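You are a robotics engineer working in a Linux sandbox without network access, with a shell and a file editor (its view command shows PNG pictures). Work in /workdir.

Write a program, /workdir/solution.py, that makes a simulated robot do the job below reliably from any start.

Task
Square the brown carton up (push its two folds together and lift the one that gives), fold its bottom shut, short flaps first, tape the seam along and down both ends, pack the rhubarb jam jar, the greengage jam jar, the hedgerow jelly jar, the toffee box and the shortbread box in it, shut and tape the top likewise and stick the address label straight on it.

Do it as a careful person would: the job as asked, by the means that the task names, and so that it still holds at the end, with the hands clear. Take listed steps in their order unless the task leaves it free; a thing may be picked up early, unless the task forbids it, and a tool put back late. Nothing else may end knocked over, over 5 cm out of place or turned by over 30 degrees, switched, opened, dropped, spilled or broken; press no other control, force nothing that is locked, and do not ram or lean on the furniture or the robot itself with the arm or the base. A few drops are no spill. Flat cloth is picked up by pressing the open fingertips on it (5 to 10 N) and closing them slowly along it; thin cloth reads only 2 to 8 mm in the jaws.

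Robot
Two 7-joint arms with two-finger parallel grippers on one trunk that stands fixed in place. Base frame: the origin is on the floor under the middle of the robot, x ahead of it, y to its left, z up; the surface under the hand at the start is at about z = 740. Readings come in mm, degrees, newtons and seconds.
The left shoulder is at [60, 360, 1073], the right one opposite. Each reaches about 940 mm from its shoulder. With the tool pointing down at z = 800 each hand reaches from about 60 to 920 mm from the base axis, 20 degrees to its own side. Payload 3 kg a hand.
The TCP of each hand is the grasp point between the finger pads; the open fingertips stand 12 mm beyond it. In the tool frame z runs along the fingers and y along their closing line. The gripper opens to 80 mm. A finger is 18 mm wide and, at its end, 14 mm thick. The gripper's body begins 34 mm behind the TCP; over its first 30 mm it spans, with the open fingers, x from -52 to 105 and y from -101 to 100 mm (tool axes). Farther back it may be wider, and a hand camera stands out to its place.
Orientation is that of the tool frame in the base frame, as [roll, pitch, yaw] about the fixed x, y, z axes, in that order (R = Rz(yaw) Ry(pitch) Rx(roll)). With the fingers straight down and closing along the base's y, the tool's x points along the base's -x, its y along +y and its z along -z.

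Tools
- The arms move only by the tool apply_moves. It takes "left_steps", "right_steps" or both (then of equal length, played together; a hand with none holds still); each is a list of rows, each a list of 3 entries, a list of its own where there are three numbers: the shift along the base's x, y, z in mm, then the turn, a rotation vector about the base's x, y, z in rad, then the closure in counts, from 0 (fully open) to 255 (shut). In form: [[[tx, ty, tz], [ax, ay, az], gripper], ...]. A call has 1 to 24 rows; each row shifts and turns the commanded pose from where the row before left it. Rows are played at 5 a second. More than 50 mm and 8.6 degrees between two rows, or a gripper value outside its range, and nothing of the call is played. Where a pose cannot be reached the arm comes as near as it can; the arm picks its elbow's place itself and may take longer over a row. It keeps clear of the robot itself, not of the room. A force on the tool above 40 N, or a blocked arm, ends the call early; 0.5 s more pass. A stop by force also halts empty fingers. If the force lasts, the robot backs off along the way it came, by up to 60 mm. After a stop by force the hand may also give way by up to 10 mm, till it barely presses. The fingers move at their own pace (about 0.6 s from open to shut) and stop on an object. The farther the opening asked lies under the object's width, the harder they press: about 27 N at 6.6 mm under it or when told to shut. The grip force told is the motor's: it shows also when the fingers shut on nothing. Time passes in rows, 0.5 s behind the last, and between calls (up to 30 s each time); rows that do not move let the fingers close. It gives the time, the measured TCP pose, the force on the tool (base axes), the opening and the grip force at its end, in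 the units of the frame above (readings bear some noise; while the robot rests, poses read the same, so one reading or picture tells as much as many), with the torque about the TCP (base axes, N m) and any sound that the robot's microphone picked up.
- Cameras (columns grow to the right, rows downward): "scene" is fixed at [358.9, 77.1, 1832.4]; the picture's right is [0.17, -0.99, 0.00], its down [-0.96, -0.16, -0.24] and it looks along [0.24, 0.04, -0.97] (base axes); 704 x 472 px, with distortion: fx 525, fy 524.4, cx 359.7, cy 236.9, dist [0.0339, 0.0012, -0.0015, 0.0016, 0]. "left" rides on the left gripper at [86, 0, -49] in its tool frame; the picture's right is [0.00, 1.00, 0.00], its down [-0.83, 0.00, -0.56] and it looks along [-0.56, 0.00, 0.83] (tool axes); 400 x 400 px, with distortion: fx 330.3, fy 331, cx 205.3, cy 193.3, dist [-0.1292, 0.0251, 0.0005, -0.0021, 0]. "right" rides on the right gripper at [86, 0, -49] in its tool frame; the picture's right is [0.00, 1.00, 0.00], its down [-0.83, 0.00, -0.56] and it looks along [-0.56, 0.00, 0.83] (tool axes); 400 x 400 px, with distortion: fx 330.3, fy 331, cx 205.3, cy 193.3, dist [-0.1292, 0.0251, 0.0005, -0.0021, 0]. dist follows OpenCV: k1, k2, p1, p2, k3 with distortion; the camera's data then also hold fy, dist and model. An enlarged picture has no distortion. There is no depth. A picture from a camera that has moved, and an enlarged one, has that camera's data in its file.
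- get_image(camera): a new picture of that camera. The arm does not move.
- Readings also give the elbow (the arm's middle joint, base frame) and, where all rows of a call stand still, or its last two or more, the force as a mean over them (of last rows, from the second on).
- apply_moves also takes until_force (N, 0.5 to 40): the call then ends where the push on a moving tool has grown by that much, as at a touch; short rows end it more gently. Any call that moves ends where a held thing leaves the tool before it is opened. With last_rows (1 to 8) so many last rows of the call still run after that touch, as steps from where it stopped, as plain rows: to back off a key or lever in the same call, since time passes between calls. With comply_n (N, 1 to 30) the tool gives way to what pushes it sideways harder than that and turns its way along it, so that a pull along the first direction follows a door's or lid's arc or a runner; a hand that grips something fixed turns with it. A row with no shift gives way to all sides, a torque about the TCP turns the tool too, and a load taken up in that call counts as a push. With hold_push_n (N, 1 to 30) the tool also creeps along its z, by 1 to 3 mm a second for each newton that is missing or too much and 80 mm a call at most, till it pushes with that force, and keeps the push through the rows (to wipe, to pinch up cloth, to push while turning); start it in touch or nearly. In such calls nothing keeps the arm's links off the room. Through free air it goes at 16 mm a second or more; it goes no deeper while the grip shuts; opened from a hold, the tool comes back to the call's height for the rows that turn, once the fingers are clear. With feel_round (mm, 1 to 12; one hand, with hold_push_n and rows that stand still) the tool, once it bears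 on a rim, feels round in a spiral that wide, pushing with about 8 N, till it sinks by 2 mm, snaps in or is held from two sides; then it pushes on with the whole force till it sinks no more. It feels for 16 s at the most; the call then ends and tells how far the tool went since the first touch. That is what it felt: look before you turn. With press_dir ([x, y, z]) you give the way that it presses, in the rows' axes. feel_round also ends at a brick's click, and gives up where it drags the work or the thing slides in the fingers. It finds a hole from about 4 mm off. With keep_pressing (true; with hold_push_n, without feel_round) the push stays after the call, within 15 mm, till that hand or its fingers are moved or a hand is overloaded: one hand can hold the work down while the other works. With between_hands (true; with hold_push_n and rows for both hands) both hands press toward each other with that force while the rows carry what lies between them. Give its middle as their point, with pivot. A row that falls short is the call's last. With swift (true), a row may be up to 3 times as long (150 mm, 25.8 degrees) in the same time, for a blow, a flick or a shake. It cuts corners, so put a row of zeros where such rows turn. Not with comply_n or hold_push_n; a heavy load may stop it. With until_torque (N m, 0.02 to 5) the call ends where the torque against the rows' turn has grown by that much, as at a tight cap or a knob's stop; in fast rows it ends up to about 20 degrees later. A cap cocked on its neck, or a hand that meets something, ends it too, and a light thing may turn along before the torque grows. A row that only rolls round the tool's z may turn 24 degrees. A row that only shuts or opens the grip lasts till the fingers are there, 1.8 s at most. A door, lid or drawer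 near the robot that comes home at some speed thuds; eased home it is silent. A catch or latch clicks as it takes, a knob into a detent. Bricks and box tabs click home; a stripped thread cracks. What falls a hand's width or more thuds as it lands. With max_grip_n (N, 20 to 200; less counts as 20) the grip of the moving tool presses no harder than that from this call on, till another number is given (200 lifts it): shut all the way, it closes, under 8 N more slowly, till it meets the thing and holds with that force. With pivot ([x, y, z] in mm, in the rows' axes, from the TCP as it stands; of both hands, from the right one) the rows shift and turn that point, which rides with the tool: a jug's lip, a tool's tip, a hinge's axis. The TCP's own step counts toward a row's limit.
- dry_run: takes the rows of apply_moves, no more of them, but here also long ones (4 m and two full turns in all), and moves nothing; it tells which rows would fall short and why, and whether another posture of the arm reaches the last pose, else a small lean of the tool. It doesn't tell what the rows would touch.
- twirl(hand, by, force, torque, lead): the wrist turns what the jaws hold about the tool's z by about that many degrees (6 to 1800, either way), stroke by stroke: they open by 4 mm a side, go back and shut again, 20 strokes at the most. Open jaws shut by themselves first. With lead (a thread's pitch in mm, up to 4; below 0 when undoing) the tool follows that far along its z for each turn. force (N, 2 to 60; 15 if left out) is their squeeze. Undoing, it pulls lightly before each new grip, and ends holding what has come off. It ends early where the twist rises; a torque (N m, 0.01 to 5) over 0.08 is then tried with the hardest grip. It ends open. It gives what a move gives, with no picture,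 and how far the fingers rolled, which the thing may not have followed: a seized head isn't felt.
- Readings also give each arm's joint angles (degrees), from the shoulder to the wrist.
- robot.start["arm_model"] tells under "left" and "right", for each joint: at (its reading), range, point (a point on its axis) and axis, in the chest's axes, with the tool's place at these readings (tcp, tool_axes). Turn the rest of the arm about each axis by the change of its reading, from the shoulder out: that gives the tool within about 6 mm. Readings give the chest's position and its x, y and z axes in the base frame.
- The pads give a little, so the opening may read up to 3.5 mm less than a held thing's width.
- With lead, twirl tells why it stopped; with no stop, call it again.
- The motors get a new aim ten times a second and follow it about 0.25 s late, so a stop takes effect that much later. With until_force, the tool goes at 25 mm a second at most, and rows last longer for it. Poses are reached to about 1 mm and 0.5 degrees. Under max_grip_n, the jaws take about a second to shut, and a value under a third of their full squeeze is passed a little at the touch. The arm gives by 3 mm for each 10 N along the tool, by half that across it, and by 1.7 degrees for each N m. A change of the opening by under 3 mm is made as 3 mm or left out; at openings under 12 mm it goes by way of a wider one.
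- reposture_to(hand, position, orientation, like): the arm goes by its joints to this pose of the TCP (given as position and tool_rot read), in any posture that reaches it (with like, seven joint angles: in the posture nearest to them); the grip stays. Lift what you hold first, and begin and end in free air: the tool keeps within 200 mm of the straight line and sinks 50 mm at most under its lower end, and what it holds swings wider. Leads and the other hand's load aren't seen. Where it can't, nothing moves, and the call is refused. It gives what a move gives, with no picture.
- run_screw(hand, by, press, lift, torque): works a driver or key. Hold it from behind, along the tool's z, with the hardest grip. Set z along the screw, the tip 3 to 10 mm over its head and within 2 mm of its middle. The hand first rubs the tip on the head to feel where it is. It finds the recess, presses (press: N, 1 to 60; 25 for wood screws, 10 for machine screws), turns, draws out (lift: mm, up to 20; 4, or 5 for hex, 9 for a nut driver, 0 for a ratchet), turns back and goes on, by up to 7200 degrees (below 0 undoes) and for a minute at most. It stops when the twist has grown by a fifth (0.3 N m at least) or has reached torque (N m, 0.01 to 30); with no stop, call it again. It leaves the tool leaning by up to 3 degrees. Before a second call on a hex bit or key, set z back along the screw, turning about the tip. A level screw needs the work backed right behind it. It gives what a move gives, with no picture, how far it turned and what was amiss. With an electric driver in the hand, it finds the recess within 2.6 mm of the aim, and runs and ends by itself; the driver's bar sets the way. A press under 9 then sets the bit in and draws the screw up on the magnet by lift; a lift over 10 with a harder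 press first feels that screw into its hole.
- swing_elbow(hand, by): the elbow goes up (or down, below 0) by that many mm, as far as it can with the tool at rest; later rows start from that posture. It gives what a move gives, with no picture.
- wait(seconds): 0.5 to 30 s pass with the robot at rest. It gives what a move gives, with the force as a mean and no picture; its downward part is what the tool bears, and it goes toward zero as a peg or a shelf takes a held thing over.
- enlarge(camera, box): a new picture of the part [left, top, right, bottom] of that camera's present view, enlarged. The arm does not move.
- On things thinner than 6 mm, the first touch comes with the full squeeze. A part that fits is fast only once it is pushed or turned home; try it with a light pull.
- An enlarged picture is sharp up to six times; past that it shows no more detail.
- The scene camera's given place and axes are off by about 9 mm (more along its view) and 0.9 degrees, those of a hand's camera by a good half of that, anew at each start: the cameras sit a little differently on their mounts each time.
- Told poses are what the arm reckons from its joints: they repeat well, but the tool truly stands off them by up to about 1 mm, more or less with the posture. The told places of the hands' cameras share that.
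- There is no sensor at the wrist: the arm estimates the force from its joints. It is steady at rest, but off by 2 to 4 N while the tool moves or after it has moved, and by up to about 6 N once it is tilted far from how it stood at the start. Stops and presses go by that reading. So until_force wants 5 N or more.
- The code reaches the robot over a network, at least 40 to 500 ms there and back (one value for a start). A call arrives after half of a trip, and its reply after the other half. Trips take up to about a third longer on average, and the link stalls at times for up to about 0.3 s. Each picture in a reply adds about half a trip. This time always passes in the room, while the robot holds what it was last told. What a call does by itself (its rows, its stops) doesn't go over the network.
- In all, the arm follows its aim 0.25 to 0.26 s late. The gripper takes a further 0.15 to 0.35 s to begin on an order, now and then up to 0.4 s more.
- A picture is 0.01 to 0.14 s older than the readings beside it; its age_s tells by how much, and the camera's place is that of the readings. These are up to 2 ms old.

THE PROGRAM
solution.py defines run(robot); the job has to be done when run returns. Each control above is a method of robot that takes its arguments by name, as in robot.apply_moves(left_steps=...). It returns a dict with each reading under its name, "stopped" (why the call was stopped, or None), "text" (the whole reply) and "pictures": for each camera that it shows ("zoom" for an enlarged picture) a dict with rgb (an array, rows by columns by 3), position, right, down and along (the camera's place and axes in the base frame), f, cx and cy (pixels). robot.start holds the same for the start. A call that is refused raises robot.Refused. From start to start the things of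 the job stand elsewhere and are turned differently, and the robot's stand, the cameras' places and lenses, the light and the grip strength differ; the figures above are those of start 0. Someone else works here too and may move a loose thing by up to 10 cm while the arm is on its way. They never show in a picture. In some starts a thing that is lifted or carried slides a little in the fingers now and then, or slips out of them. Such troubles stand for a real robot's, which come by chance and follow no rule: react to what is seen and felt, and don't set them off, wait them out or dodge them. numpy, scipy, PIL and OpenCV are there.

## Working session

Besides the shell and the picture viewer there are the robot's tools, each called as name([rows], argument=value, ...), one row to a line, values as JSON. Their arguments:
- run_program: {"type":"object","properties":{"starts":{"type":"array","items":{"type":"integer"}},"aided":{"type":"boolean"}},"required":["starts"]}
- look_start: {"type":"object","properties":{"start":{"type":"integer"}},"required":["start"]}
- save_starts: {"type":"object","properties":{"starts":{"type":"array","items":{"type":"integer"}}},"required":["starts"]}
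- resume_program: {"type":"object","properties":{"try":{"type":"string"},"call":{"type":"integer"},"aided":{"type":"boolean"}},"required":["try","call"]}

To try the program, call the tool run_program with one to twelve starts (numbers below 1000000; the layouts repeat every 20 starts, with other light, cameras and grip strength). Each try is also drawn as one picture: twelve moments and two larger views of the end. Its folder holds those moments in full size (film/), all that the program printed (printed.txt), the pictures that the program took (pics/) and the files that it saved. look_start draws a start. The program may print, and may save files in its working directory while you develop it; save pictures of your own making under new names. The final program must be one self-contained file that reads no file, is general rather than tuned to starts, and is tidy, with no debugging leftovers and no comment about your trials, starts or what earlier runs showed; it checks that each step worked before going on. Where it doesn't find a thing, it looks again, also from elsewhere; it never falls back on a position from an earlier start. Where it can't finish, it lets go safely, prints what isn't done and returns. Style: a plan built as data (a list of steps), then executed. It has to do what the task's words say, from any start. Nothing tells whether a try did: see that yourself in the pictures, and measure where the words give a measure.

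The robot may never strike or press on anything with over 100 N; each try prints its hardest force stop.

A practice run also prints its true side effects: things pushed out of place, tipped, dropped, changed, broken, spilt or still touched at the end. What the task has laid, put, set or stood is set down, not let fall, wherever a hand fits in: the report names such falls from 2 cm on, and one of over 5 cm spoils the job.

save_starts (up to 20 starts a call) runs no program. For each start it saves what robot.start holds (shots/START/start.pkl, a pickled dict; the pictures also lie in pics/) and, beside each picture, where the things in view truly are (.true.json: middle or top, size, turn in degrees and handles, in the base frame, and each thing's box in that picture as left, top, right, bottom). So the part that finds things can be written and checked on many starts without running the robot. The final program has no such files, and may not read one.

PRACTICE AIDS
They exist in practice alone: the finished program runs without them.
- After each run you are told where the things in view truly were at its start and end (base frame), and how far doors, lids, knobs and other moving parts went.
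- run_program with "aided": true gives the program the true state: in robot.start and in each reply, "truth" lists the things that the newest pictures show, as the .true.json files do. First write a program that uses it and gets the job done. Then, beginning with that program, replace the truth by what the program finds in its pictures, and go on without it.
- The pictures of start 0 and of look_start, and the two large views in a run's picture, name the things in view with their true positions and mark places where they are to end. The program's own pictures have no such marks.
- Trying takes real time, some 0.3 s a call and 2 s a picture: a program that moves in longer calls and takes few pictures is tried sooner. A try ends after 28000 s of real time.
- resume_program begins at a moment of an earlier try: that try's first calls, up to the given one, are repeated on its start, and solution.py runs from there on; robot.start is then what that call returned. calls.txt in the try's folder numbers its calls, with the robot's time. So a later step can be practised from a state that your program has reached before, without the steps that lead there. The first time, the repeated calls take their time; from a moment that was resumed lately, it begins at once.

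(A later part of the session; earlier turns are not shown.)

run_program(starts=[100,101,102,103,104,105,106,107])

```text
start 100: the program ran to its end; ended at 1190 s after 459 calls; force stops 0; side effects: none; picture: runs/088_start100/film.png
truly, at the start (base frame, mm): brown carton middle [576.0, 115.0, 742.0], turned -75.0 degrees; rhubarb jam jar middle [629.0, 390.0, 771.0], turned -165.0 degrees; brown carton inside top [533.0, 103.0, 823.0], turned -75.0 degrees; greengage jam jar middle [727.0, 374.0, 771.0], turned -154.0 degrees; hedgerow jelly jar middle [596.0, 306.0, 771.0], turned 161.0 degrees; toffee box middle [701.0, 473.0, 770.0], turned -24.0 degrees; shortbread box middle [837.0, 418.0, 767.0], turned 154.0 degrees; address label middle [735.0, -370.0, 815.0], turned -90.0 degrees; brown carton back bottom flap middle [529.0, -63.0, 751.0], turned to 0.0 degrees (shut 90.0, open 0.0); brown carton back wall middle [617.0, -40.0, 751.0], turned to 178.0 degrees (shut 90.0, open 0.0); brown carton front bottom flap middle [488.0, 91.0, 742.0], turned to 0.0 degrees (shut 90.0, open 0.0); brown carton left bottom flap middle [482.0, 126.0, 748.0], turned to 0.0 degrees (shut 90.0, open 0.0); brown carton back top flap middle [705.0, -16.0, 751.0], turned to 0.0 degrees (shut 90.0, open 0.0); brown carton left wall middle [567.0, 149.0, 748.0], turned to 2.0 degrees (shut 90.0, open 0.0); red tape gun middle [688.0, -203.0, 769.0], turned -2.0 degrees; brown carton front top flap middle [664.0, 138.0, 742.0], turned to 0.0 degrees (shut 90.0, open 0.0)
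truly, at the end (base frame, mm): brown carton middle [570.0, 189.0, 792.0], turned 0.0 degrees; address label middle [561.0, 70.0, 845.0], turned -89.0 degrees; brown carton front top flap middle [570.0, 148.0, 843.0], turned to 90.2 degrees (shut 90.0, open 0.0); brown carton left top flap middle [496.0, 108.0, 839.0], turned to 90.0 degrees (shut 90.0, open 0.0); brown carton left wall middle [455.0, 106.0, 792.0], turned to 88.2 degrees (shut 90.0, open 0.0); brown carton back top flap middle [575.0, 66.0, 843.0], turned to 90.2 degrees (shut 90.0, open 0.0); brown carton right top flap middle [648.0, 106.0, 839.0], turned to 90.0 degrees (shut 90.0, open 0.0)
truly, parts that move: brown carton back bottom flap turns from 90 (shut) to 0 (open) degrees: 0 at the start, -0.2 to 90.3 on the way, 90 at the end; brown carton back wall turns from 90 (shut) to 0 (open) degrees: 178 at the start, 49.7 to 178 on the way, 91.8 at the end; brown carton front bottom flap turns from 90 (shut) to 0 (open) degrees: 0 at the start, 0 to 90.3 on the way, 90 at the end; brown carton left bottom flap turns from 90 (shut) to 0 (open) degrees: 0 at the start, 0 to 143.9 on the way, 89.7 at the end; brown carton back top flap turns from 90 (shut) to 0 (open) degrees: 0 at the start, -138.8 to 90.3 on the way, 90.2 at the end; brown carton left wall turns from 90 (shut) to 0 (open) degrees: 2 at the start, 2 to 130.3 on the way, 88.2 at the end; brown carton front top flap turns from 90 (shut) to 0 (open) degrees: 0 at the start, -138.3 to 90.3 on the way, 90.2 at the end; brown carton left top flap turns from 90 (shut) to 0 (open) degrees: 0 at the start, -25.8 to 106.9 on the way, 90 at the end
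The carton is packed, taped and labelled.

start 101: the program ran to its end; ended at 112 s after 56 calls; force stops 0; side effects: none; picture: runs/088_start101/film.png
truly, at the start (base frame, mm): brown carton middle [640.0, 162.0, 742.0], turned -90.0 degrees; rhubarb jam jar middle [594.0, 357.0, 771.0], turned -98.0 degrees; brown carton inside top [596.0, 162.0, 823.0], turned -90.0 degrees; greengage jam jar middle [315.0, 459.0, 771.0], turned 161.0 degrees; hedgerow jelly jar middle [414.0, 37.0, 771.0], turned 115.0 degrees; toffee box middle [432.0, 256.0, 770.0], turned 162.0 degrees; shortbread box middle [735.0, 351.0, 767.0], turned 132.0 degrees; address label middle [569.0, -377.0, 815.0], turned -90.0 degrees; brown carton back wall middle [641.0, 2.0, 751.0], turned to 178.0 degrees (shut 90.0, open 0.0); brown carton back bottom flap middle [550.0, 1.0, 751.0], turned to 0.0 degrees (shut 90.0, open 0.0); brown carton back top flap middle [733.0, 3.0, 751.0], turned to 0.0 degrees (shut 90.0, open 0.0); brown carton left bottom flap middle [552.0, 196.0, 748.0], turned to 0.0 degrees (shut 90.0, open 0.0); red tape gun middle [544.0, -187.0, 769.0], turned 17.0 degrees; brown carton front bottom flap middle [549.0, 161.0, 742.0], turned to 0.0 degrees (shut 90.0, open 0.0); carton leaflet middle [882.0, 63.0, 873.0], turned -93.0 degrees; brown carton left wall middle [640.0, 197.0, 748.0], turned to 2.0 degrees (shut 90.0, open 0.0)
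truly, at the end (base frame, mm): brown carton middle [640.0, 162.0, 742.0], turned -90.0 degrees; rhubarb jam jar middle [594.0, 357.0, 771.0], turned -98.0 degrees; brown carton inside top [596.0, 162.0, 823.0], turned -90.0 degrees; greengage jam jar middle [315.0, 459.0, 771.0], turned 161.0 degrees; hedgerow jelly jar middle [414.0, 37.0, 771.0], turned 115.0 degrees; toffee box middle [432.0, 256.0, 770.0], turned 162.0 degrees; shortbread box middle [735.0, 351.0, 767.0], turned 132.0 degrees; address label middle [569.0, -377.0, 815.0], turned -90.0 degrees; label feeder middle [595.0, -377.0, 777.0], turned -90.0 degrees; red tape gun middle [544.0, -187.0, 769.0], turned 17.0 degrees; brown carton left bottom flap middle [552.0, 196.0, 748.0], turned to 0.0 degrees (shut 90.0, open 0.0)
truly, parts that move: brown carton back wall turns from 90 (shut) to 0 (open) degrees: 178 at the start, 178 to 178 on the way, 178 at the end; brown carton back bottom flap turns from 90 (shut) to 0 (open) degrees: 0 at the start, 0 to 0 on the way, 0 at the end; brown carton back top flap turns from 90 (shut) to 0 (open) degrees: 0 at the start, 0 to 0 on the way, 0 at the end; brown carton left bottom flap turns from 90 (shut) to 0 (open) degrees: 0 at the start, 0 to 0 on the way, 0 at the end; brown carton front bottom flap turns from 90 (shut) to 0 (open) degrees: 0 at the start, 0 to 0 on the way, 0 at the end; brown carton left wall turns from 90 (shut) to 0 (open) degrees: 2 at the start, 2 to 2 on the way, 2 at the end; brown carton front top flap turns from 90 (shut) to 0 (open) degrees: 0 at the start, 0 to 0 on the way, 0 at the end; brown carton left top flap turns from 90 (shut) to 0 (open) degrees: 0 at the start, 0 to 0 on the way, 0 at the end
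calibrate the cameras: a hand fell short of its aim
calibrate the cameras: a hand fell short of its aim
calibrate the cameras: a hand fell short of its aim
Not done: calibrate the cameras; find the things; tell the goods apart; clear the work spot; slide the carton to the work spot; square the carton up; stand it bottom up; fold the short bottom flaps; swing the seam into line; fold the long bottom flaps; tape the bottom; put the tape gun back; check the bottom tape; turn the carton upright; spread the top flaps; pack the rhubarb jam jar; check the rhubarb jam jar; pack the greengage jam jar; check the greengage jam jar; pack the hedgerow jelly jar; check the hedgerow jelly jar; pack the toffee box; check the toffee box; pack the shortbread box; check the shortbread box; fold the short top flaps; fold the long top flaps; tape the top; put the tape gun back; check the top tape; peel the label off; lay the label on; press the label down; check the label; clear the hands

start 102: the program ran to its end; ended at 1519 s after 590 calls; force stops 0; side effects: none; picture: runs/088_start102/film.png
truly, at the start (base frame, mm): brown carton middle [595.0, -5.0, 742.0], turned -90.0 degrees; rhubarb jam jar middle [456.0, 200.0, 771.0], turned -66.0 degrees; brown carton inside top [550.0, -5.0, 823.0], turned -90.0 degrees; greengage jam jar middle [794.0, 251.0, 771.0], turned 114.0 degrees; hedgerow jelly jar middle [548.0, 253.0, 771.0], turned -152.0 degrees; toffee box middle [800.0, 90.0, 770.0], turned 20.0 degrees; shortbread box middle [628.0, 288.0, 767.0], turned 106.0 degrees; address label middle [685.0, -520.0, 815.0], turned -90.0 degrees; brown carton back wall middle [595.0, -165.0, 751.0], turned to 178.0 degrees (shut 90.0, open 0.0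); brown carton back bottom flap middle [504.0, -165.0, 751.0], turned to 0.0 degrees (shut 90.0, open 0.0); brown carton back top flap middle [686.0, -165.0, 751.0], turned to 0.0 degrees (shut 90.0, open 0.0); brown carton front bottom flap middle [504.0, -5.0, 742.0], turned to 0.0 degrees (shut 90.0, open 0.0); brown carton left wall middle [595.0, 30.0, 748.0], turned to 2.0 degrees (shut 90.0, open 0.0); brown carton left bottom flap middle [508.0, 30.0, 748.0], turned to 0.0 degrees (shut 90.0, open 0.0); brown carton front top flap middle [686.0, -5.0, 742.0], turned to 0.0 degrees (shut 90.0, open 0.0); brown carton left top flap middle [682.0, 30.0, 748.0], turned to 0.0 degrees (shut 90.0, open 0.0)
truly, at the end (base frame, mm): brown carton middle [549.0, 159.0, 871.0], turned -180.0 degrees; rhubarb jam jar middle [435.0, 346.0, 771.0], turned -66.0 degrees; brown carton inside top [549.0, 77.0, 916.0], turned -180.0 degrees; greengage jam jar middle [794.0, 251.0, 771.0], turned 114.0 degrees; hedgerow jelly jar middle [531.0, 358.0, 771.0], turned -151.0 degrees; toffee box middle [785.0, 104.0, 770.0], turned 20.0 degrees; shortbread box middle [647.0, 344.0, 767.0], turned 106.0 degrees; address label middle [685.0, -520.0, 815.0], turned -90.0 degrees; brown carton front bottom flap middle [549.0, 118.0, 922.0], turned to 90.3 degrees (shut 90.0, open 0.0); brown carton right bottom flap middle [470.0, 75.0, 918.0], turned to 90.0 degrees (shut 90.0, open 0.0); brown carton right wall middle [429.0, 76.0, 871.0], turned to 87.9 degrees (shut 90.0, open 0.0); red tape gun middle [636.0, -326.0, 769.0], turned 5.0 degrees; brown carton left bottom flap middle [622.0, 79.0, 918.0], turned to 90.0 degrees (shut 90.0, open 0.0); brown carton back bottom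 flap middle [544.0, 36.0, 922.0], turned to 90.3 degrees (shut 90.0, open 0.0); brown carton front top flap middle [549.0, 159.0, 780.0], turned to 0.2 degrees (shut 90.0, open 0.0); label feeder middle [711.0, -520.0, 777.0], turned -90.0 degrees
truly, parts that move: brown carton back wall turns from 90 (shut) to 0 (open) degrees: 178 at the start, 49.7 to 178 on the way, 92.1 at the end; brown carton back bottom flap turns from 90 (shut) to 0 (open) degrees: 0 at the start, 0 to 90.3 on the way, 90.3 at the end; brown carton back top flap turns from 90 (shut) to 0 (open) degrees: 0 at the start, 0 to 2 on the way, 0.6 at the end; brown carton front bottom flap turns from 90 (shut) to 0 (open) degrees: 0 at the start, 0 to 90.3 on the way, 90.3 at the end; brown carton left wall turns from 90 (shut) to 0 (open) degrees: 2 at the start, 2 to 130.3 on the way, 87.9 at the end; brown carton left bottom flap turns from 90 (shut) to 0 (open) degrees: 0 at the start, 0 to 142.2 on the way, 90 at the end; brown carton front top flap turns from 90 (shut) to 0 (open) degrees: 0 at the start, -0.6 to 1.3 on the way, 0.2 at the end; brown carton left top flap turns from 90 (shut) to 0 (open) degrees: 0 at the start, 0 to 0 on the way, -0 at the end
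tape the bottom: the blade does not cut the tape
tape the bottom: the blade does not cut the tape
tape the bottom: the blade does not cut the tape
tape the bottom: the blade does not cut the tape
tape the bottom: the blade does not cut the tape
tape the bottom: the blade does not cut the tape
Not done: tape the bottom; put the tape gun back; check the bottom tape; turn the carton upright; spread the top flaps; pack the rhubarb jam jar; check the rhubarb jam jar; pack the greengage jam jar; check the greengage jam jar; pack the hedgerow jelly jar; check the hedgerow jelly jar; pack the toffee box; check the toffee box; pack the shortbread box; check the shortbread box; fold the short top flaps; fold the long top flaps; tape the top; put the tape gun back; check the top tape; peel the label off; lay the label on; press the label down; check the label; clear the hands

start 103: the program ran to its end; ended at 1680 s after 618 calls; force stops 0; side effects: none; picture: runs/088_start103/film.png
truly, at the start (base frame, mm): brown carton middle [604.0, 57.0, 742.0], turned -76.0 degrees; rhubarb jam jar middle [482.0, 299.0, 771.0], turned -50.0 degrees; brown carton inside top [560.0, 46.0, 823.0], turned -76.0 degrees; greengage jam jar middle [597.0, 236.0, 771.0], turned 162.0 degrees; hedgerow jelly jar middle [454.0, 211.0, 771.0], turned 11.0 degrees; toffee box middle [644.0, 324.0, 770.0], turned 15.0 degrees; shortbread box middle [739.0, 379.0, 767.0], turned -131.0 degrees; address label middle [685.0, -470.0, 815.0], turned -90.0 degrees; brown carton back bottom flap middle [554.0, -120.0, 751.0], turned to 0.0 degrees (shut 90.0, open 0.0); brown carton back wall middle [642.0, -98.0, 751.0], turned to 178.0 degrees (shut 90.0, open 0.0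); red tape gun middle [615.0, -311.0, 769.0], turned -1.0 degrees; brown carton left wall middle [595.0, 91.0, 748.0], turned to 2.0 degrees (shut 90.0, open 0.0); brown carton back top flap middle [731.0, -76.0, 751.0], turned to 0.0 degrees (shut 90.0, open 0.0); brown carton left top flap middle [680.0, 112.0, 748.0], turned to 0.0 degrees (shut 90.0, open 0.0); brown carton left bottom flap middle [510.0, 70.0, 748.0], turned to 0.0 degrees (shut 90.0, open 0.0); brown carton front top flap middle [692.0, 79.0, 742.0], turned to 0.0 degrees (shut 90.0, open 0.0)
truly, at the end (base frame, mm): brown carton middle [552.0, 182.0, 792.0], turned 0.0 degrees; address label middle [555.0, 63.0, 845.0], turned -89.0 degrees; brown carton front top flap middle [552.0, 141.0, 843.0], turned to 90.2 degrees (shut 90.0, open 0.0); red tape gun middle [619.0, -315.0, 769.0], turned 0.0 degrees; brown carton left top flap middle [477.0, 100.0, 839.0], turned to 89.9 degrees (shut 90.0, open 0.0); label feeder middle [711.0, -470.0, 777.0], turned -90.0 degrees; brown carton left wall middle [436.0, 99.0, 792.0], turned to 89.4 degrees (shut 90.0, open 0.0); brown carton right top flap middle [629.0, 100.0, 839.0], turned to 89.9 degrees (shut 90.0, open 0.0); brown carton back top flap middle [554.0, 59.0, 843.0], turned to 90.2 degrees (shut 90.0, open 0.0)
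truly, parts that move: brown carton back bottom flap turns from 90 (shut) to 0 (open) degrees: 0 at the start, -0.3 to 90.3 on the way, 90 at the end; brown carton back wall turns from 90 (shut) to 0 (open) degrees: 178 at the start, 49.6 to 178 on the way, 90.6 at the end; brown carton left wall turns from 90 (shut) to 0 (open) degrees: 2 at the start, 2 to 130.4 on the way, 89.4 at the end; brown carton back top flap turns from 90 (shut) to 0 (open) degrees: 0 at the start, -138 to 90.3 on the way, 90.2 at the end; brown carton left top flap turns from 90 (shut) to 0 (open) degrees: 0 at the start, -25.2 to 105.6 on the way, 89.9 at the end; brown carton left bottom flap turns from 90 (shut) to 0 (open) degrees: 0 at the start, 0 to 141.8 on the way, 89.7 at the end; brown carton front top flap turns from 90 (shut) to 0 (open) degrees: 0 at the start, -138.2 to 90.3 on the way, 90.2 at the end; brown carton front bottom flap turns from 90 (shut) to 0 (open) degrees: 0 at the start, 0 to 90.3 on the way, 90 at the end
clear the work spot: the greengage jam jar is not between the fingers
tape the bottom: the blade does not cut the tape
tape the bottom: the blade does not cut the tape
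The carton is packed, taped and labelled.

start 104: the program ran to its end; ended at 1200 s after 466 calls; force stops 0; side effects: none; picture: runs/088_start104/film.png
truly, at the start (base frame, mm): brown carton middle [516.0, 91.0, 742.0], turned -96.0 degrees; rhubarb jam jar middle [542.0, 274.0, 771.0], turned -104.0 degrees; brown carton inside top [472.0, 96.0, 823.0], turned -96.0 degrees; greengage jam jar middle [466.0, 291.0, 771.0], turned -173.0 degrees; hedgerow jelly jar middle [782.0, 313.0, 771.0], turned -8.0 degrees; toffee box middle [758.0, 397.0, 770.0], turned -68.0 degrees; shortbread box middle [668.0, 318.0, 767.0], turned -9.0 degrees; address label middle [635.0, -420.0, 815.0], turned -90.0 degrees; brown carton back top flap middle [590.0, -78.0, 751.0], turned to 0.0 degrees (shut 90.0, open 0.0); brown carton right top flap middle [582.0, -112.0, 745.0], turned to -0.0 degrees (shut 90.0, open 0.0); red tape gun middle [572.0, -269.0, 769.0], turned 3.0 degrees; brown carton back wall middle [499.0, -68.0, 751.0], turned to 178.0 degrees (shut 90.0, open 0.0); carton leaflet middle [881.0, -103.0, 873.0], turned -81.0 degrees; brown carton right wall middle [495.0, -103.0, 745.0], turned to 2.0 degrees (shut 90.0, open 0.0); brown carton front top flap middle [607.0, 81.0, 742.0], turned to 0.0 degrees (shut 90.0, open 0.0); brown carton back bottom flap middle [408.0, -58.0, 751.0], turned to 0.0 degrees (shut 90.0, open 0.0)
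truly, at the end (base frame, mm): brown carton middle [546.0, 182.0, 792.0], turned 0.0 degrees; address label middle [538.0, 62.0, 845.0], turned -89.0 degrees; brown carton front top flap middle [546.0, 141.0, 843.0], turned to 90.2 degrees (shut 90.0, open 0.0); label feeder middle [661.0, -420.0, 777.0], turned -90.0 degrees; red tape gun middle [573.0, -267.0, 769.0], turned 3.0 degrees; brown carton left top flap middle [472.0, 101.0, 839.0], turned to 89.9 degrees (shut 90.0, open 0.0); brown carton left wall middle [432.0, 99.0, 792.0], turned to 88.6 degrees (shut 90.0, open 0.0); brown carton right top flap middle [625.0, 100.0, 839.0], turned to 89.9 degrees (shut 90.0, open 0.0); brown carton back top flap middle [551.0, 59.0, 843.0], turned to 90.2 degrees (shut 90.0, open 0.0)
truly, parts that move: brown carton back top flap turns from 90 (shut) to 0 (open) degrees: 0 at the start, -139.6 to 90.3 on the way, 90.2 at the end; brown carton right top flap turns from 90 (shut) to 0 (open) degrees: -0 at the start, -25.3 to 107.6 on the way, 89.9 at the end; brown carton back wall turns from 90 (shut) to 0 (open) degrees: 178 at the start, 49.2 to 178 on the way, 91.4 at the end; brown carton right wall turns from 90 (shut) to 0 (open) degrees: 2 at the start, 2 to 130.8 on the way, 88.6 at the end; brown carton front top flap turns from 90 (shut) to 0 (open) degrees: 0 at the start, -138.5 to 90.3 on the way, 90.2 at the end; brown carton back bottom flap turns from 90 (shut) to 0 (open) degrees: 0 at the start, -0.2 to 90.3 on the way, 90 at the end; brown carton front bottom flap turns from 90 (shut) to 0 (open) degrees: 0 at the start, 0 to 90.3 on the way, 90 at the end; brown carton right bottom flap turns from 90 (shut) to 0 (open) degrees: -0 at the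 start, -0 to 141.4 on the way, 89.7 at the end
The carton is packed, taped and labelled.

start 105: the program ran to its end; ended at 1336 s after 538 calls; force stops 1, the hardest at 40 N; side effects: none; picture: runs/088_start105/film.png
truly, at the start (base frame, mm): brown carton middle [508.0, 84.0, 742.0], turned -92.0 degrees; rhubarb jam jar middle [602.0, 257.0, 771.0], turned -16.0 degrees; brown carton inside top [464.0, 85.0, 823.0], turned -92.0 degrees; greengage jam jar middle [487.0, 269.0, 771.0], turned -22.0 degrees; hedgerow jelly jar middle [708.0, 108.0, 771.0], turned 73.0 degrees; toffee box middle [558.0, 356.0, 770.0], turned 26.0 degrees; shortbread box middle [709.0, 212.0, 767.0], turned 69.0 degrees; address label middle [536.0, -475.0, 815.0], turned -92.0 degrees; brown carton back bottom flap middle [412.0, -73.0, 751.0], turned to 0.0 degrees (shut 90.0, open 0.0); brown carton back wall middle [503.0, -76.0, 751.0], turned to 178.0 degrees (shut 90.0, open 0.0); brown carton front bottom flap middle [417.0, 87.0, 742.0], turned to 0.0 degrees (shut 90.0, open 0.0); brown carton left bottom flap middle [422.0, 122.0, 748.0], turned to 0.0 degrees (shut 90.0, open 0.0); brown carton back top flap middle [595.0, -79.0, 751.0], turned to 0.0 degrees (shut 90.0, open 0.0); brown carton left wall middle [509.0, 119.0, 748.0], turned to 2.0 degrees (shut 90.0, open 0.0); brown carton front top flap middle [600.0, 81.0, 742.0], turned to 0.0 degrees (shut 90.0, open 0.0); brown carton left top flap middle [597.0, 116.0, 748.0], turned to 0.0 degrees (shut 90.0, open 0.0)
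truly, at the end (base frame, mm): brown carton middle [526.0, 183.0, 792.0], turned 0.0 degrees; address label middle [518.0, 63.0, 845.0], turned -90.0 degrees; label feeder middle [562.0, -476.0, 777.0], turned -92.0 degrees; red tape gun middle [530.0, -328.0, 769.0], turned -3.0 degrees; brown carton front top flap middle [526.0, 142.0, 843.0], turned to 90.2 degrees (shut 90.0, open 0.0); brown carton left top flap middle [452.0, 103.0, 839.0], turned to 90.0 degrees (shut 90.0, open 0.0); brown carton right top flap middle [604.0, 100.0, 839.0], turned to 90.0 degrees (shut 90.0, open 0.0); brown carton left wall middle [411.0, 101.0, 792.0], turned to 88.1 degrees (shut 90.0, open 0.0); brown carton back top flap middle [530.0, 60.0, 843.0], turned to 90.2 degrees (shut 90.0, open 0.0)
truly, parts that move: brown carton back bottom flap turns from 90 (shut) to 0 (open) degrees: 0 at the start, -0.2 to 90.3 on the way, 90 at the end; brown carton back wall turns from 90 (shut) to 0 (open) degrees: 178 at the start, 48.9 to 178 on the way, 91.9 at the end; brown carton front bottom flap turns from 90 (shut) to 0 (open) degrees: 0 at the start, 0 to 90.3 on the way, 90 at the end; brown carton left bottom flap turns from 90 (shut) to 0 (open) degrees: 0 at the start, 0 to 143.2 on the way, 89.7 at the end; brown carton back top flap turns from 90 (shut) to 0 (open) degrees: 0 at the start, -138.7 to 90.3 on the way, 90.2 at the end; brown carton left wall turns from 90 (shut) to 0 (open) degrees: 2 at the start, 2 to 131.1 on the way, 88.1 at the end; brown carton front top flap turns from 90 (shut) to 0 (open) degrees: 0 at the start, -138.8 to 90.3 on the way, 90.2 at the end; brown carton left top flap turns from 90 (shut) to 0 (open) degrees: 0 at the start,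 -25.2 to 107.8 on the way, 90 at the end
square the carton up: stopped in row 14 (right hand): the force on the tool passed its limit at 40 N (the readings are from after the stop)
pack the hedgerow jelly jar: the hedgerow jelly jar is not between the fingers
The carton is packed, taped and labelled.

start 106: the program ran to its end; ended at 790 s after 351 calls; force stops 0; side effects: none; picture: runs/088_start106/film.png
truly, at the start (base frame, mm): brown carton middle [545.0, 95.0, 742.0], turned -90.0 degrees; rhubarb jam jar middle [406.0, 291.0, 771.0], turned -134.0 degrees; brown carton inside top [500.0, 95.0, 823.0], turned -90.0 degrees; greengage jam jar middle [404.0, 392.0, 771.0], turned 61.0 degrees; hedgerow jelly jar middle [760.0, 238.0, 771.0], turned -156.0 degrees; toffee box middle [713.0, 130.0, 770.0], turned -89.0 degrees; shortbread box middle [609.0, 351.0, 767.0], turned -179.0 degrees; address label middle [635.0, -420.0, 815.0], turned -90.0 degrees; brown carton back top flap middle [636.0, -65.0, 751.0], turned to 0.0 degrees (shut 90.0, open 0.0); brown carton back wall middle [545.0, -65.0, 751.0], turned to 178.0 degrees (shut 90.0, open 0.0); red tape gun middle [569.0, -273.0, 769.0], turned 5.0 degrees; brown carton back bottom flap middle [454.0, -65.0, 751.0], turned to 0.0 degrees (shut 90.0, open 0.0); brown carton left wall middle [545.0, 130.0, 748.0], turned to 2.0 degrees (shut 90.0, open 0.0); brown carton left bottom flap middle [458.0, 130.0, 748.0], turned to 0.0 degrees (shut 90.0, open 0.0); brown carton front top flap middle [636.0, 95.0, 742.0], turned to 0.0 degrees (shut 90.0, open 0.0); brown carton left top flap middle [632.0, 130.0, 748.0], turned to 0.0 degrees (shut 90.0, open 0.0)
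truly, at the end (base frame, mm): brown carton middle [544.0, 192.0, 871.0], turned -180.0 degrees; rhubarb jam jar middle [456.0, 422.0, 771.0], turned -89.0 degrees; greengage jam jar middle [391.0, 415.0, 771.0], turned 60.0 degrees; hedgerow jelly jar middle [760.0, 238.0, 771.0], turned -156.0 degrees; toffee box middle [773.0, 307.0, 770.0], turned -96.0 degrees; shortbread box middle [658.0, 376.0, 767.0], turned -90.0 degrees; address label middle [635.0, -420.0, 815.0], turned -90.0 degrees; brown carton front bottom flap middle [544.0, 160.0, 946.0], turned to 53.3 degrees (shut 90.0, open 0.0); brown carton right bottom flap middle [466.0, 109.0, 919.0], turned to 88.6 degrees (shut 90.0, open 0.0); brown carton right wall middle [425.0, 110.0, 871.0], turned to 88.3 degrees (shut 90.0, open 0.0); brown carton left bottom flap middle [618.0, 112.0, 919.0], turned to 88.6 degrees (shut 90.0, open 0.0); brown carton back bottom flap middle [540.0, 61.0, 946.0], turned to 53.3 degrees (shut 90.0, open 0.0); label feeder middle [661.0, -420.0, 777.0], turned -90.0 degrees; brown carton front top flap middle [544.0, 192.0, 780.0], turned to 0.7 degrees (shut 90.0, open 0.0); red tape gun middle [349.0, -163.0, 763.0], turned 17.0 degrees; brown carton right top flap middle [425.0, 110.0, 784.0], turned to 0.0 degrees (shut 90.0, open 0.0)
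truly, parts that move: brown carton back top flap turns from 90 (shut) to 0 (open) degrees: 0 at the start, 0 to 1.5 on the way, 0.6 at the end; brown carton back wall turns from 90 (shut) to 0 (open) degrees: 178 at the start, 49.6 to 178 on the way, 91.7 at the end; brown carton back bottom flap turns from 90 (shut) to 0 (open) degrees: 0 at the start, 0 to 90.3 on the way, 53.3 at the end; brown carton left wall turns from 90 (shut) to 0 (open) degrees: 2 at the start, 2 to 130.4 on the way, 88.3 at the end; brown carton left bottom flap turns from 90 (shut) to 0 (open) degrees: 0 at the start, 0 to 141.8 on the way, 88.6 at the end; brown carton front top flap turns from 90 (shut) to 0 (open) degrees: 0 at the start, 0 to 0.7 on the way, 0.7 at the end; brown carton left top flap turns from 90 (shut) to 0 (open) degrees: 0 at the start, 0 to 0.1 on the way, 0.1 at the end; brown carton front bottom flap turns from 90 (shut) to 0 (open) degrees: 0 at the start, 0 to 90.3 on the way, 53.3 at the end
clear the work spot: stopped in row 4 (left hand): the held thing left the tool
clear the work spot: stopped in row 4 (left hand): the held thing left the tool
tape the bottom: the tape does not take on the far end
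tape the bottom: the tape does not take on the far end
tape the bottom: the gun has turned in the fingers
tape the bottom: stopped in row 12 (right hand): the held thing left the tool
tape the bottom: the tape gun is not to be found
tape the bottom: the tape gun is not to be found
Not done: tape the bottom; put the tape gun back; check the bottom tape; turn the carton upright; spread the top flaps; pack the rhubarb jam jar; check the rhubarb jam jar; pack the greengage jam jar; check the greengage jam jar; pack the hedgerow jelly jar; check the hedgerow jelly jar; pack the toffee box; check the toffee box; pack the shortbread box; check the shortbread box; fold the short top flaps; fold the long top flaps; tape the top; put the tape gun back; check the top tape; peel the label off; lay the label on; press the label down; check the label; clear the hands

start 107: the program ran to its end; ended at 1224 s after 534 calls; force stops 0; side effects: none; picture: runs/088_start107/film.png
truly, at the start (base frame, mm): brown carton middle [535.0, 92.0, 742.0], turned -82.0 degrees; rhubarb jam jar middle [453.0, 334.0, 771.0], turned 105.0 degrees; brown carton inside top [491.0, 86.0, 823.0], turned -82.0 degrees; greengage jam jar middle [339.0, 386.0, 771.0], turned -102.0 degrees; hedgerow jelly jar middle [539.0, 434.0, 771.0], turned -125.0 degrees; toffee box middle [710.0, 333.0, 770.0], turned -45.0 degrees; shortbread box middle [559.0, 284.0, 767.0], turned -109.0 degrees; address label middle [581.0, -423.0, 815.0], turned -91.0 degrees; brown carton back bottom flap middle [468.0, -79.0, 751.0], turned to 0.0 degrees (shut 90.0, open 0.0); brown carton back wall middle [558.0, -66.0, 751.0], turned to 178.0 degrees (shut 90.0, open 0.0); brown carton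 front bottom flap middle [445.0, 79.0, 742.0], turned to 0.0 degrees (shut 90.0, open 0.0); brown carton back top flap middle [648.0, -53.0, 751.0], turned to 0.0 degrees (shut 90.0, open 0.0); brown carton left bottom flap middle [444.0, 115.0, 748.0], turned to 0.0 degrees (shut 90.0, open 0.0); brown carton left wall middle [530.0, 127.0, 748.0], turned to 2.0 degrees (shut 90.0, open 0.0); red tape gun middle [575.0, -251.0, 769.0], turned 1.0 degrees; brown carton front top flap middle [626.0, 105.0, 742.0], turned to 0.0 degrees (shut 90.0, open 0.0)
truly, at the end (base frame, mm): brown carton middle [534.0, 180.0, 792.0], turned -1.0 degrees; address label middle [537.0, 60.0, 845.0], turned -89.0 degrees; label feeder middle [607.0, -424.0, 777.0], turned -91.0 degrees; brown carton front top flap middle [534.0, 139.0, 843.0], turned to 90.2 degrees (shut 90.0, open 0.0); red tape gun middle [574.0, -253.0, 769.0], turned 1.0 degrees; brown carton left top flap middle [460.0, 100.0, 839.0], turned to 90.0 degrees (shut 90.0, open 0.0); brown carton left wall middle [419.0, 99.0, 792.0], turned to 88.0 degrees (shut 90.0, open 0.0); brown carton right top flap middle [612.0, 96.0, 839.0], turned to 90.0 degrees (shut 90.0, open 0.0); brown carton back top flap middle [538.0, 57.0, 843.0], turned to 90.2 degrees (shut 90.0, open 0.0)
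truly, parts that move: brown carton back bottom flap turns from 90 (shut) to 0 (open) degrees: 0 at the start, -0.2 to 90.3 on the way, 90 at the end; brown carton back wall turns from 90 (shut) to 0 (open) degrees: 178 at the start, 49.6 to 178 on the way, 92 at the end; brown carton front bottom flap turns from 90 (shut) to 0 (open) degrees: 0 at the start, 0 to 90.3 on the way, 90 at the end; brown carton back top flap turns from 90 (shut) to 0 (open) degrees: 0 at the start, -138.8 to 90.3 on the way, 90.2 at the end; brown carton left bottom flap turns from 90 (shut) to 0 (open) degrees: 0 at the start, 0 to 142.8 on the way, 89.7 at the end; brown carton left wall turns from 90 (shut) to 0 (open) degrees: 2 at the start, 2 to 130.4 on the way, 88 at the end; brown carton front top flap turns from 90 (shut) to 0 (open) degrees: 0 at the start, -139 to 90.3 on the way, 90.2 at the end; brown carton left top flap turns from 90 (shut) to 0 (open) degrees: 0 at the start, -25.1 to 107.2 on the way, 90 at the end
clear the work spot: the toffee box is not between the fingers
pack the greengage jam jar: stopped in row 4 (left hand): the held thing left the tool
pack the hedgerow jelly jar: stopped in row 4 (left hand): the held thing left the tool
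The carton is packed, taped and labelled.
```

```bash
cd /workdir; ls; ls runs 2>/dev/null | tail -5; ls -d */
```

```text
data
dev
pics
runs
shots
solution.py
src
src_bak_0050
src_bak_0300
src_bak_0410
src_bak_2110
src_bak_2240
start0
tools
view
088_start103
088_start104
088_start105
088_start106
088_start107
data/
dev/
pics/
runs/
shots/
src/
src_bak_0050/
src_bak_0300/
src_bak_0410/
src_bak_2110/
src_bak_2240/
start0/
tools/
view/
```

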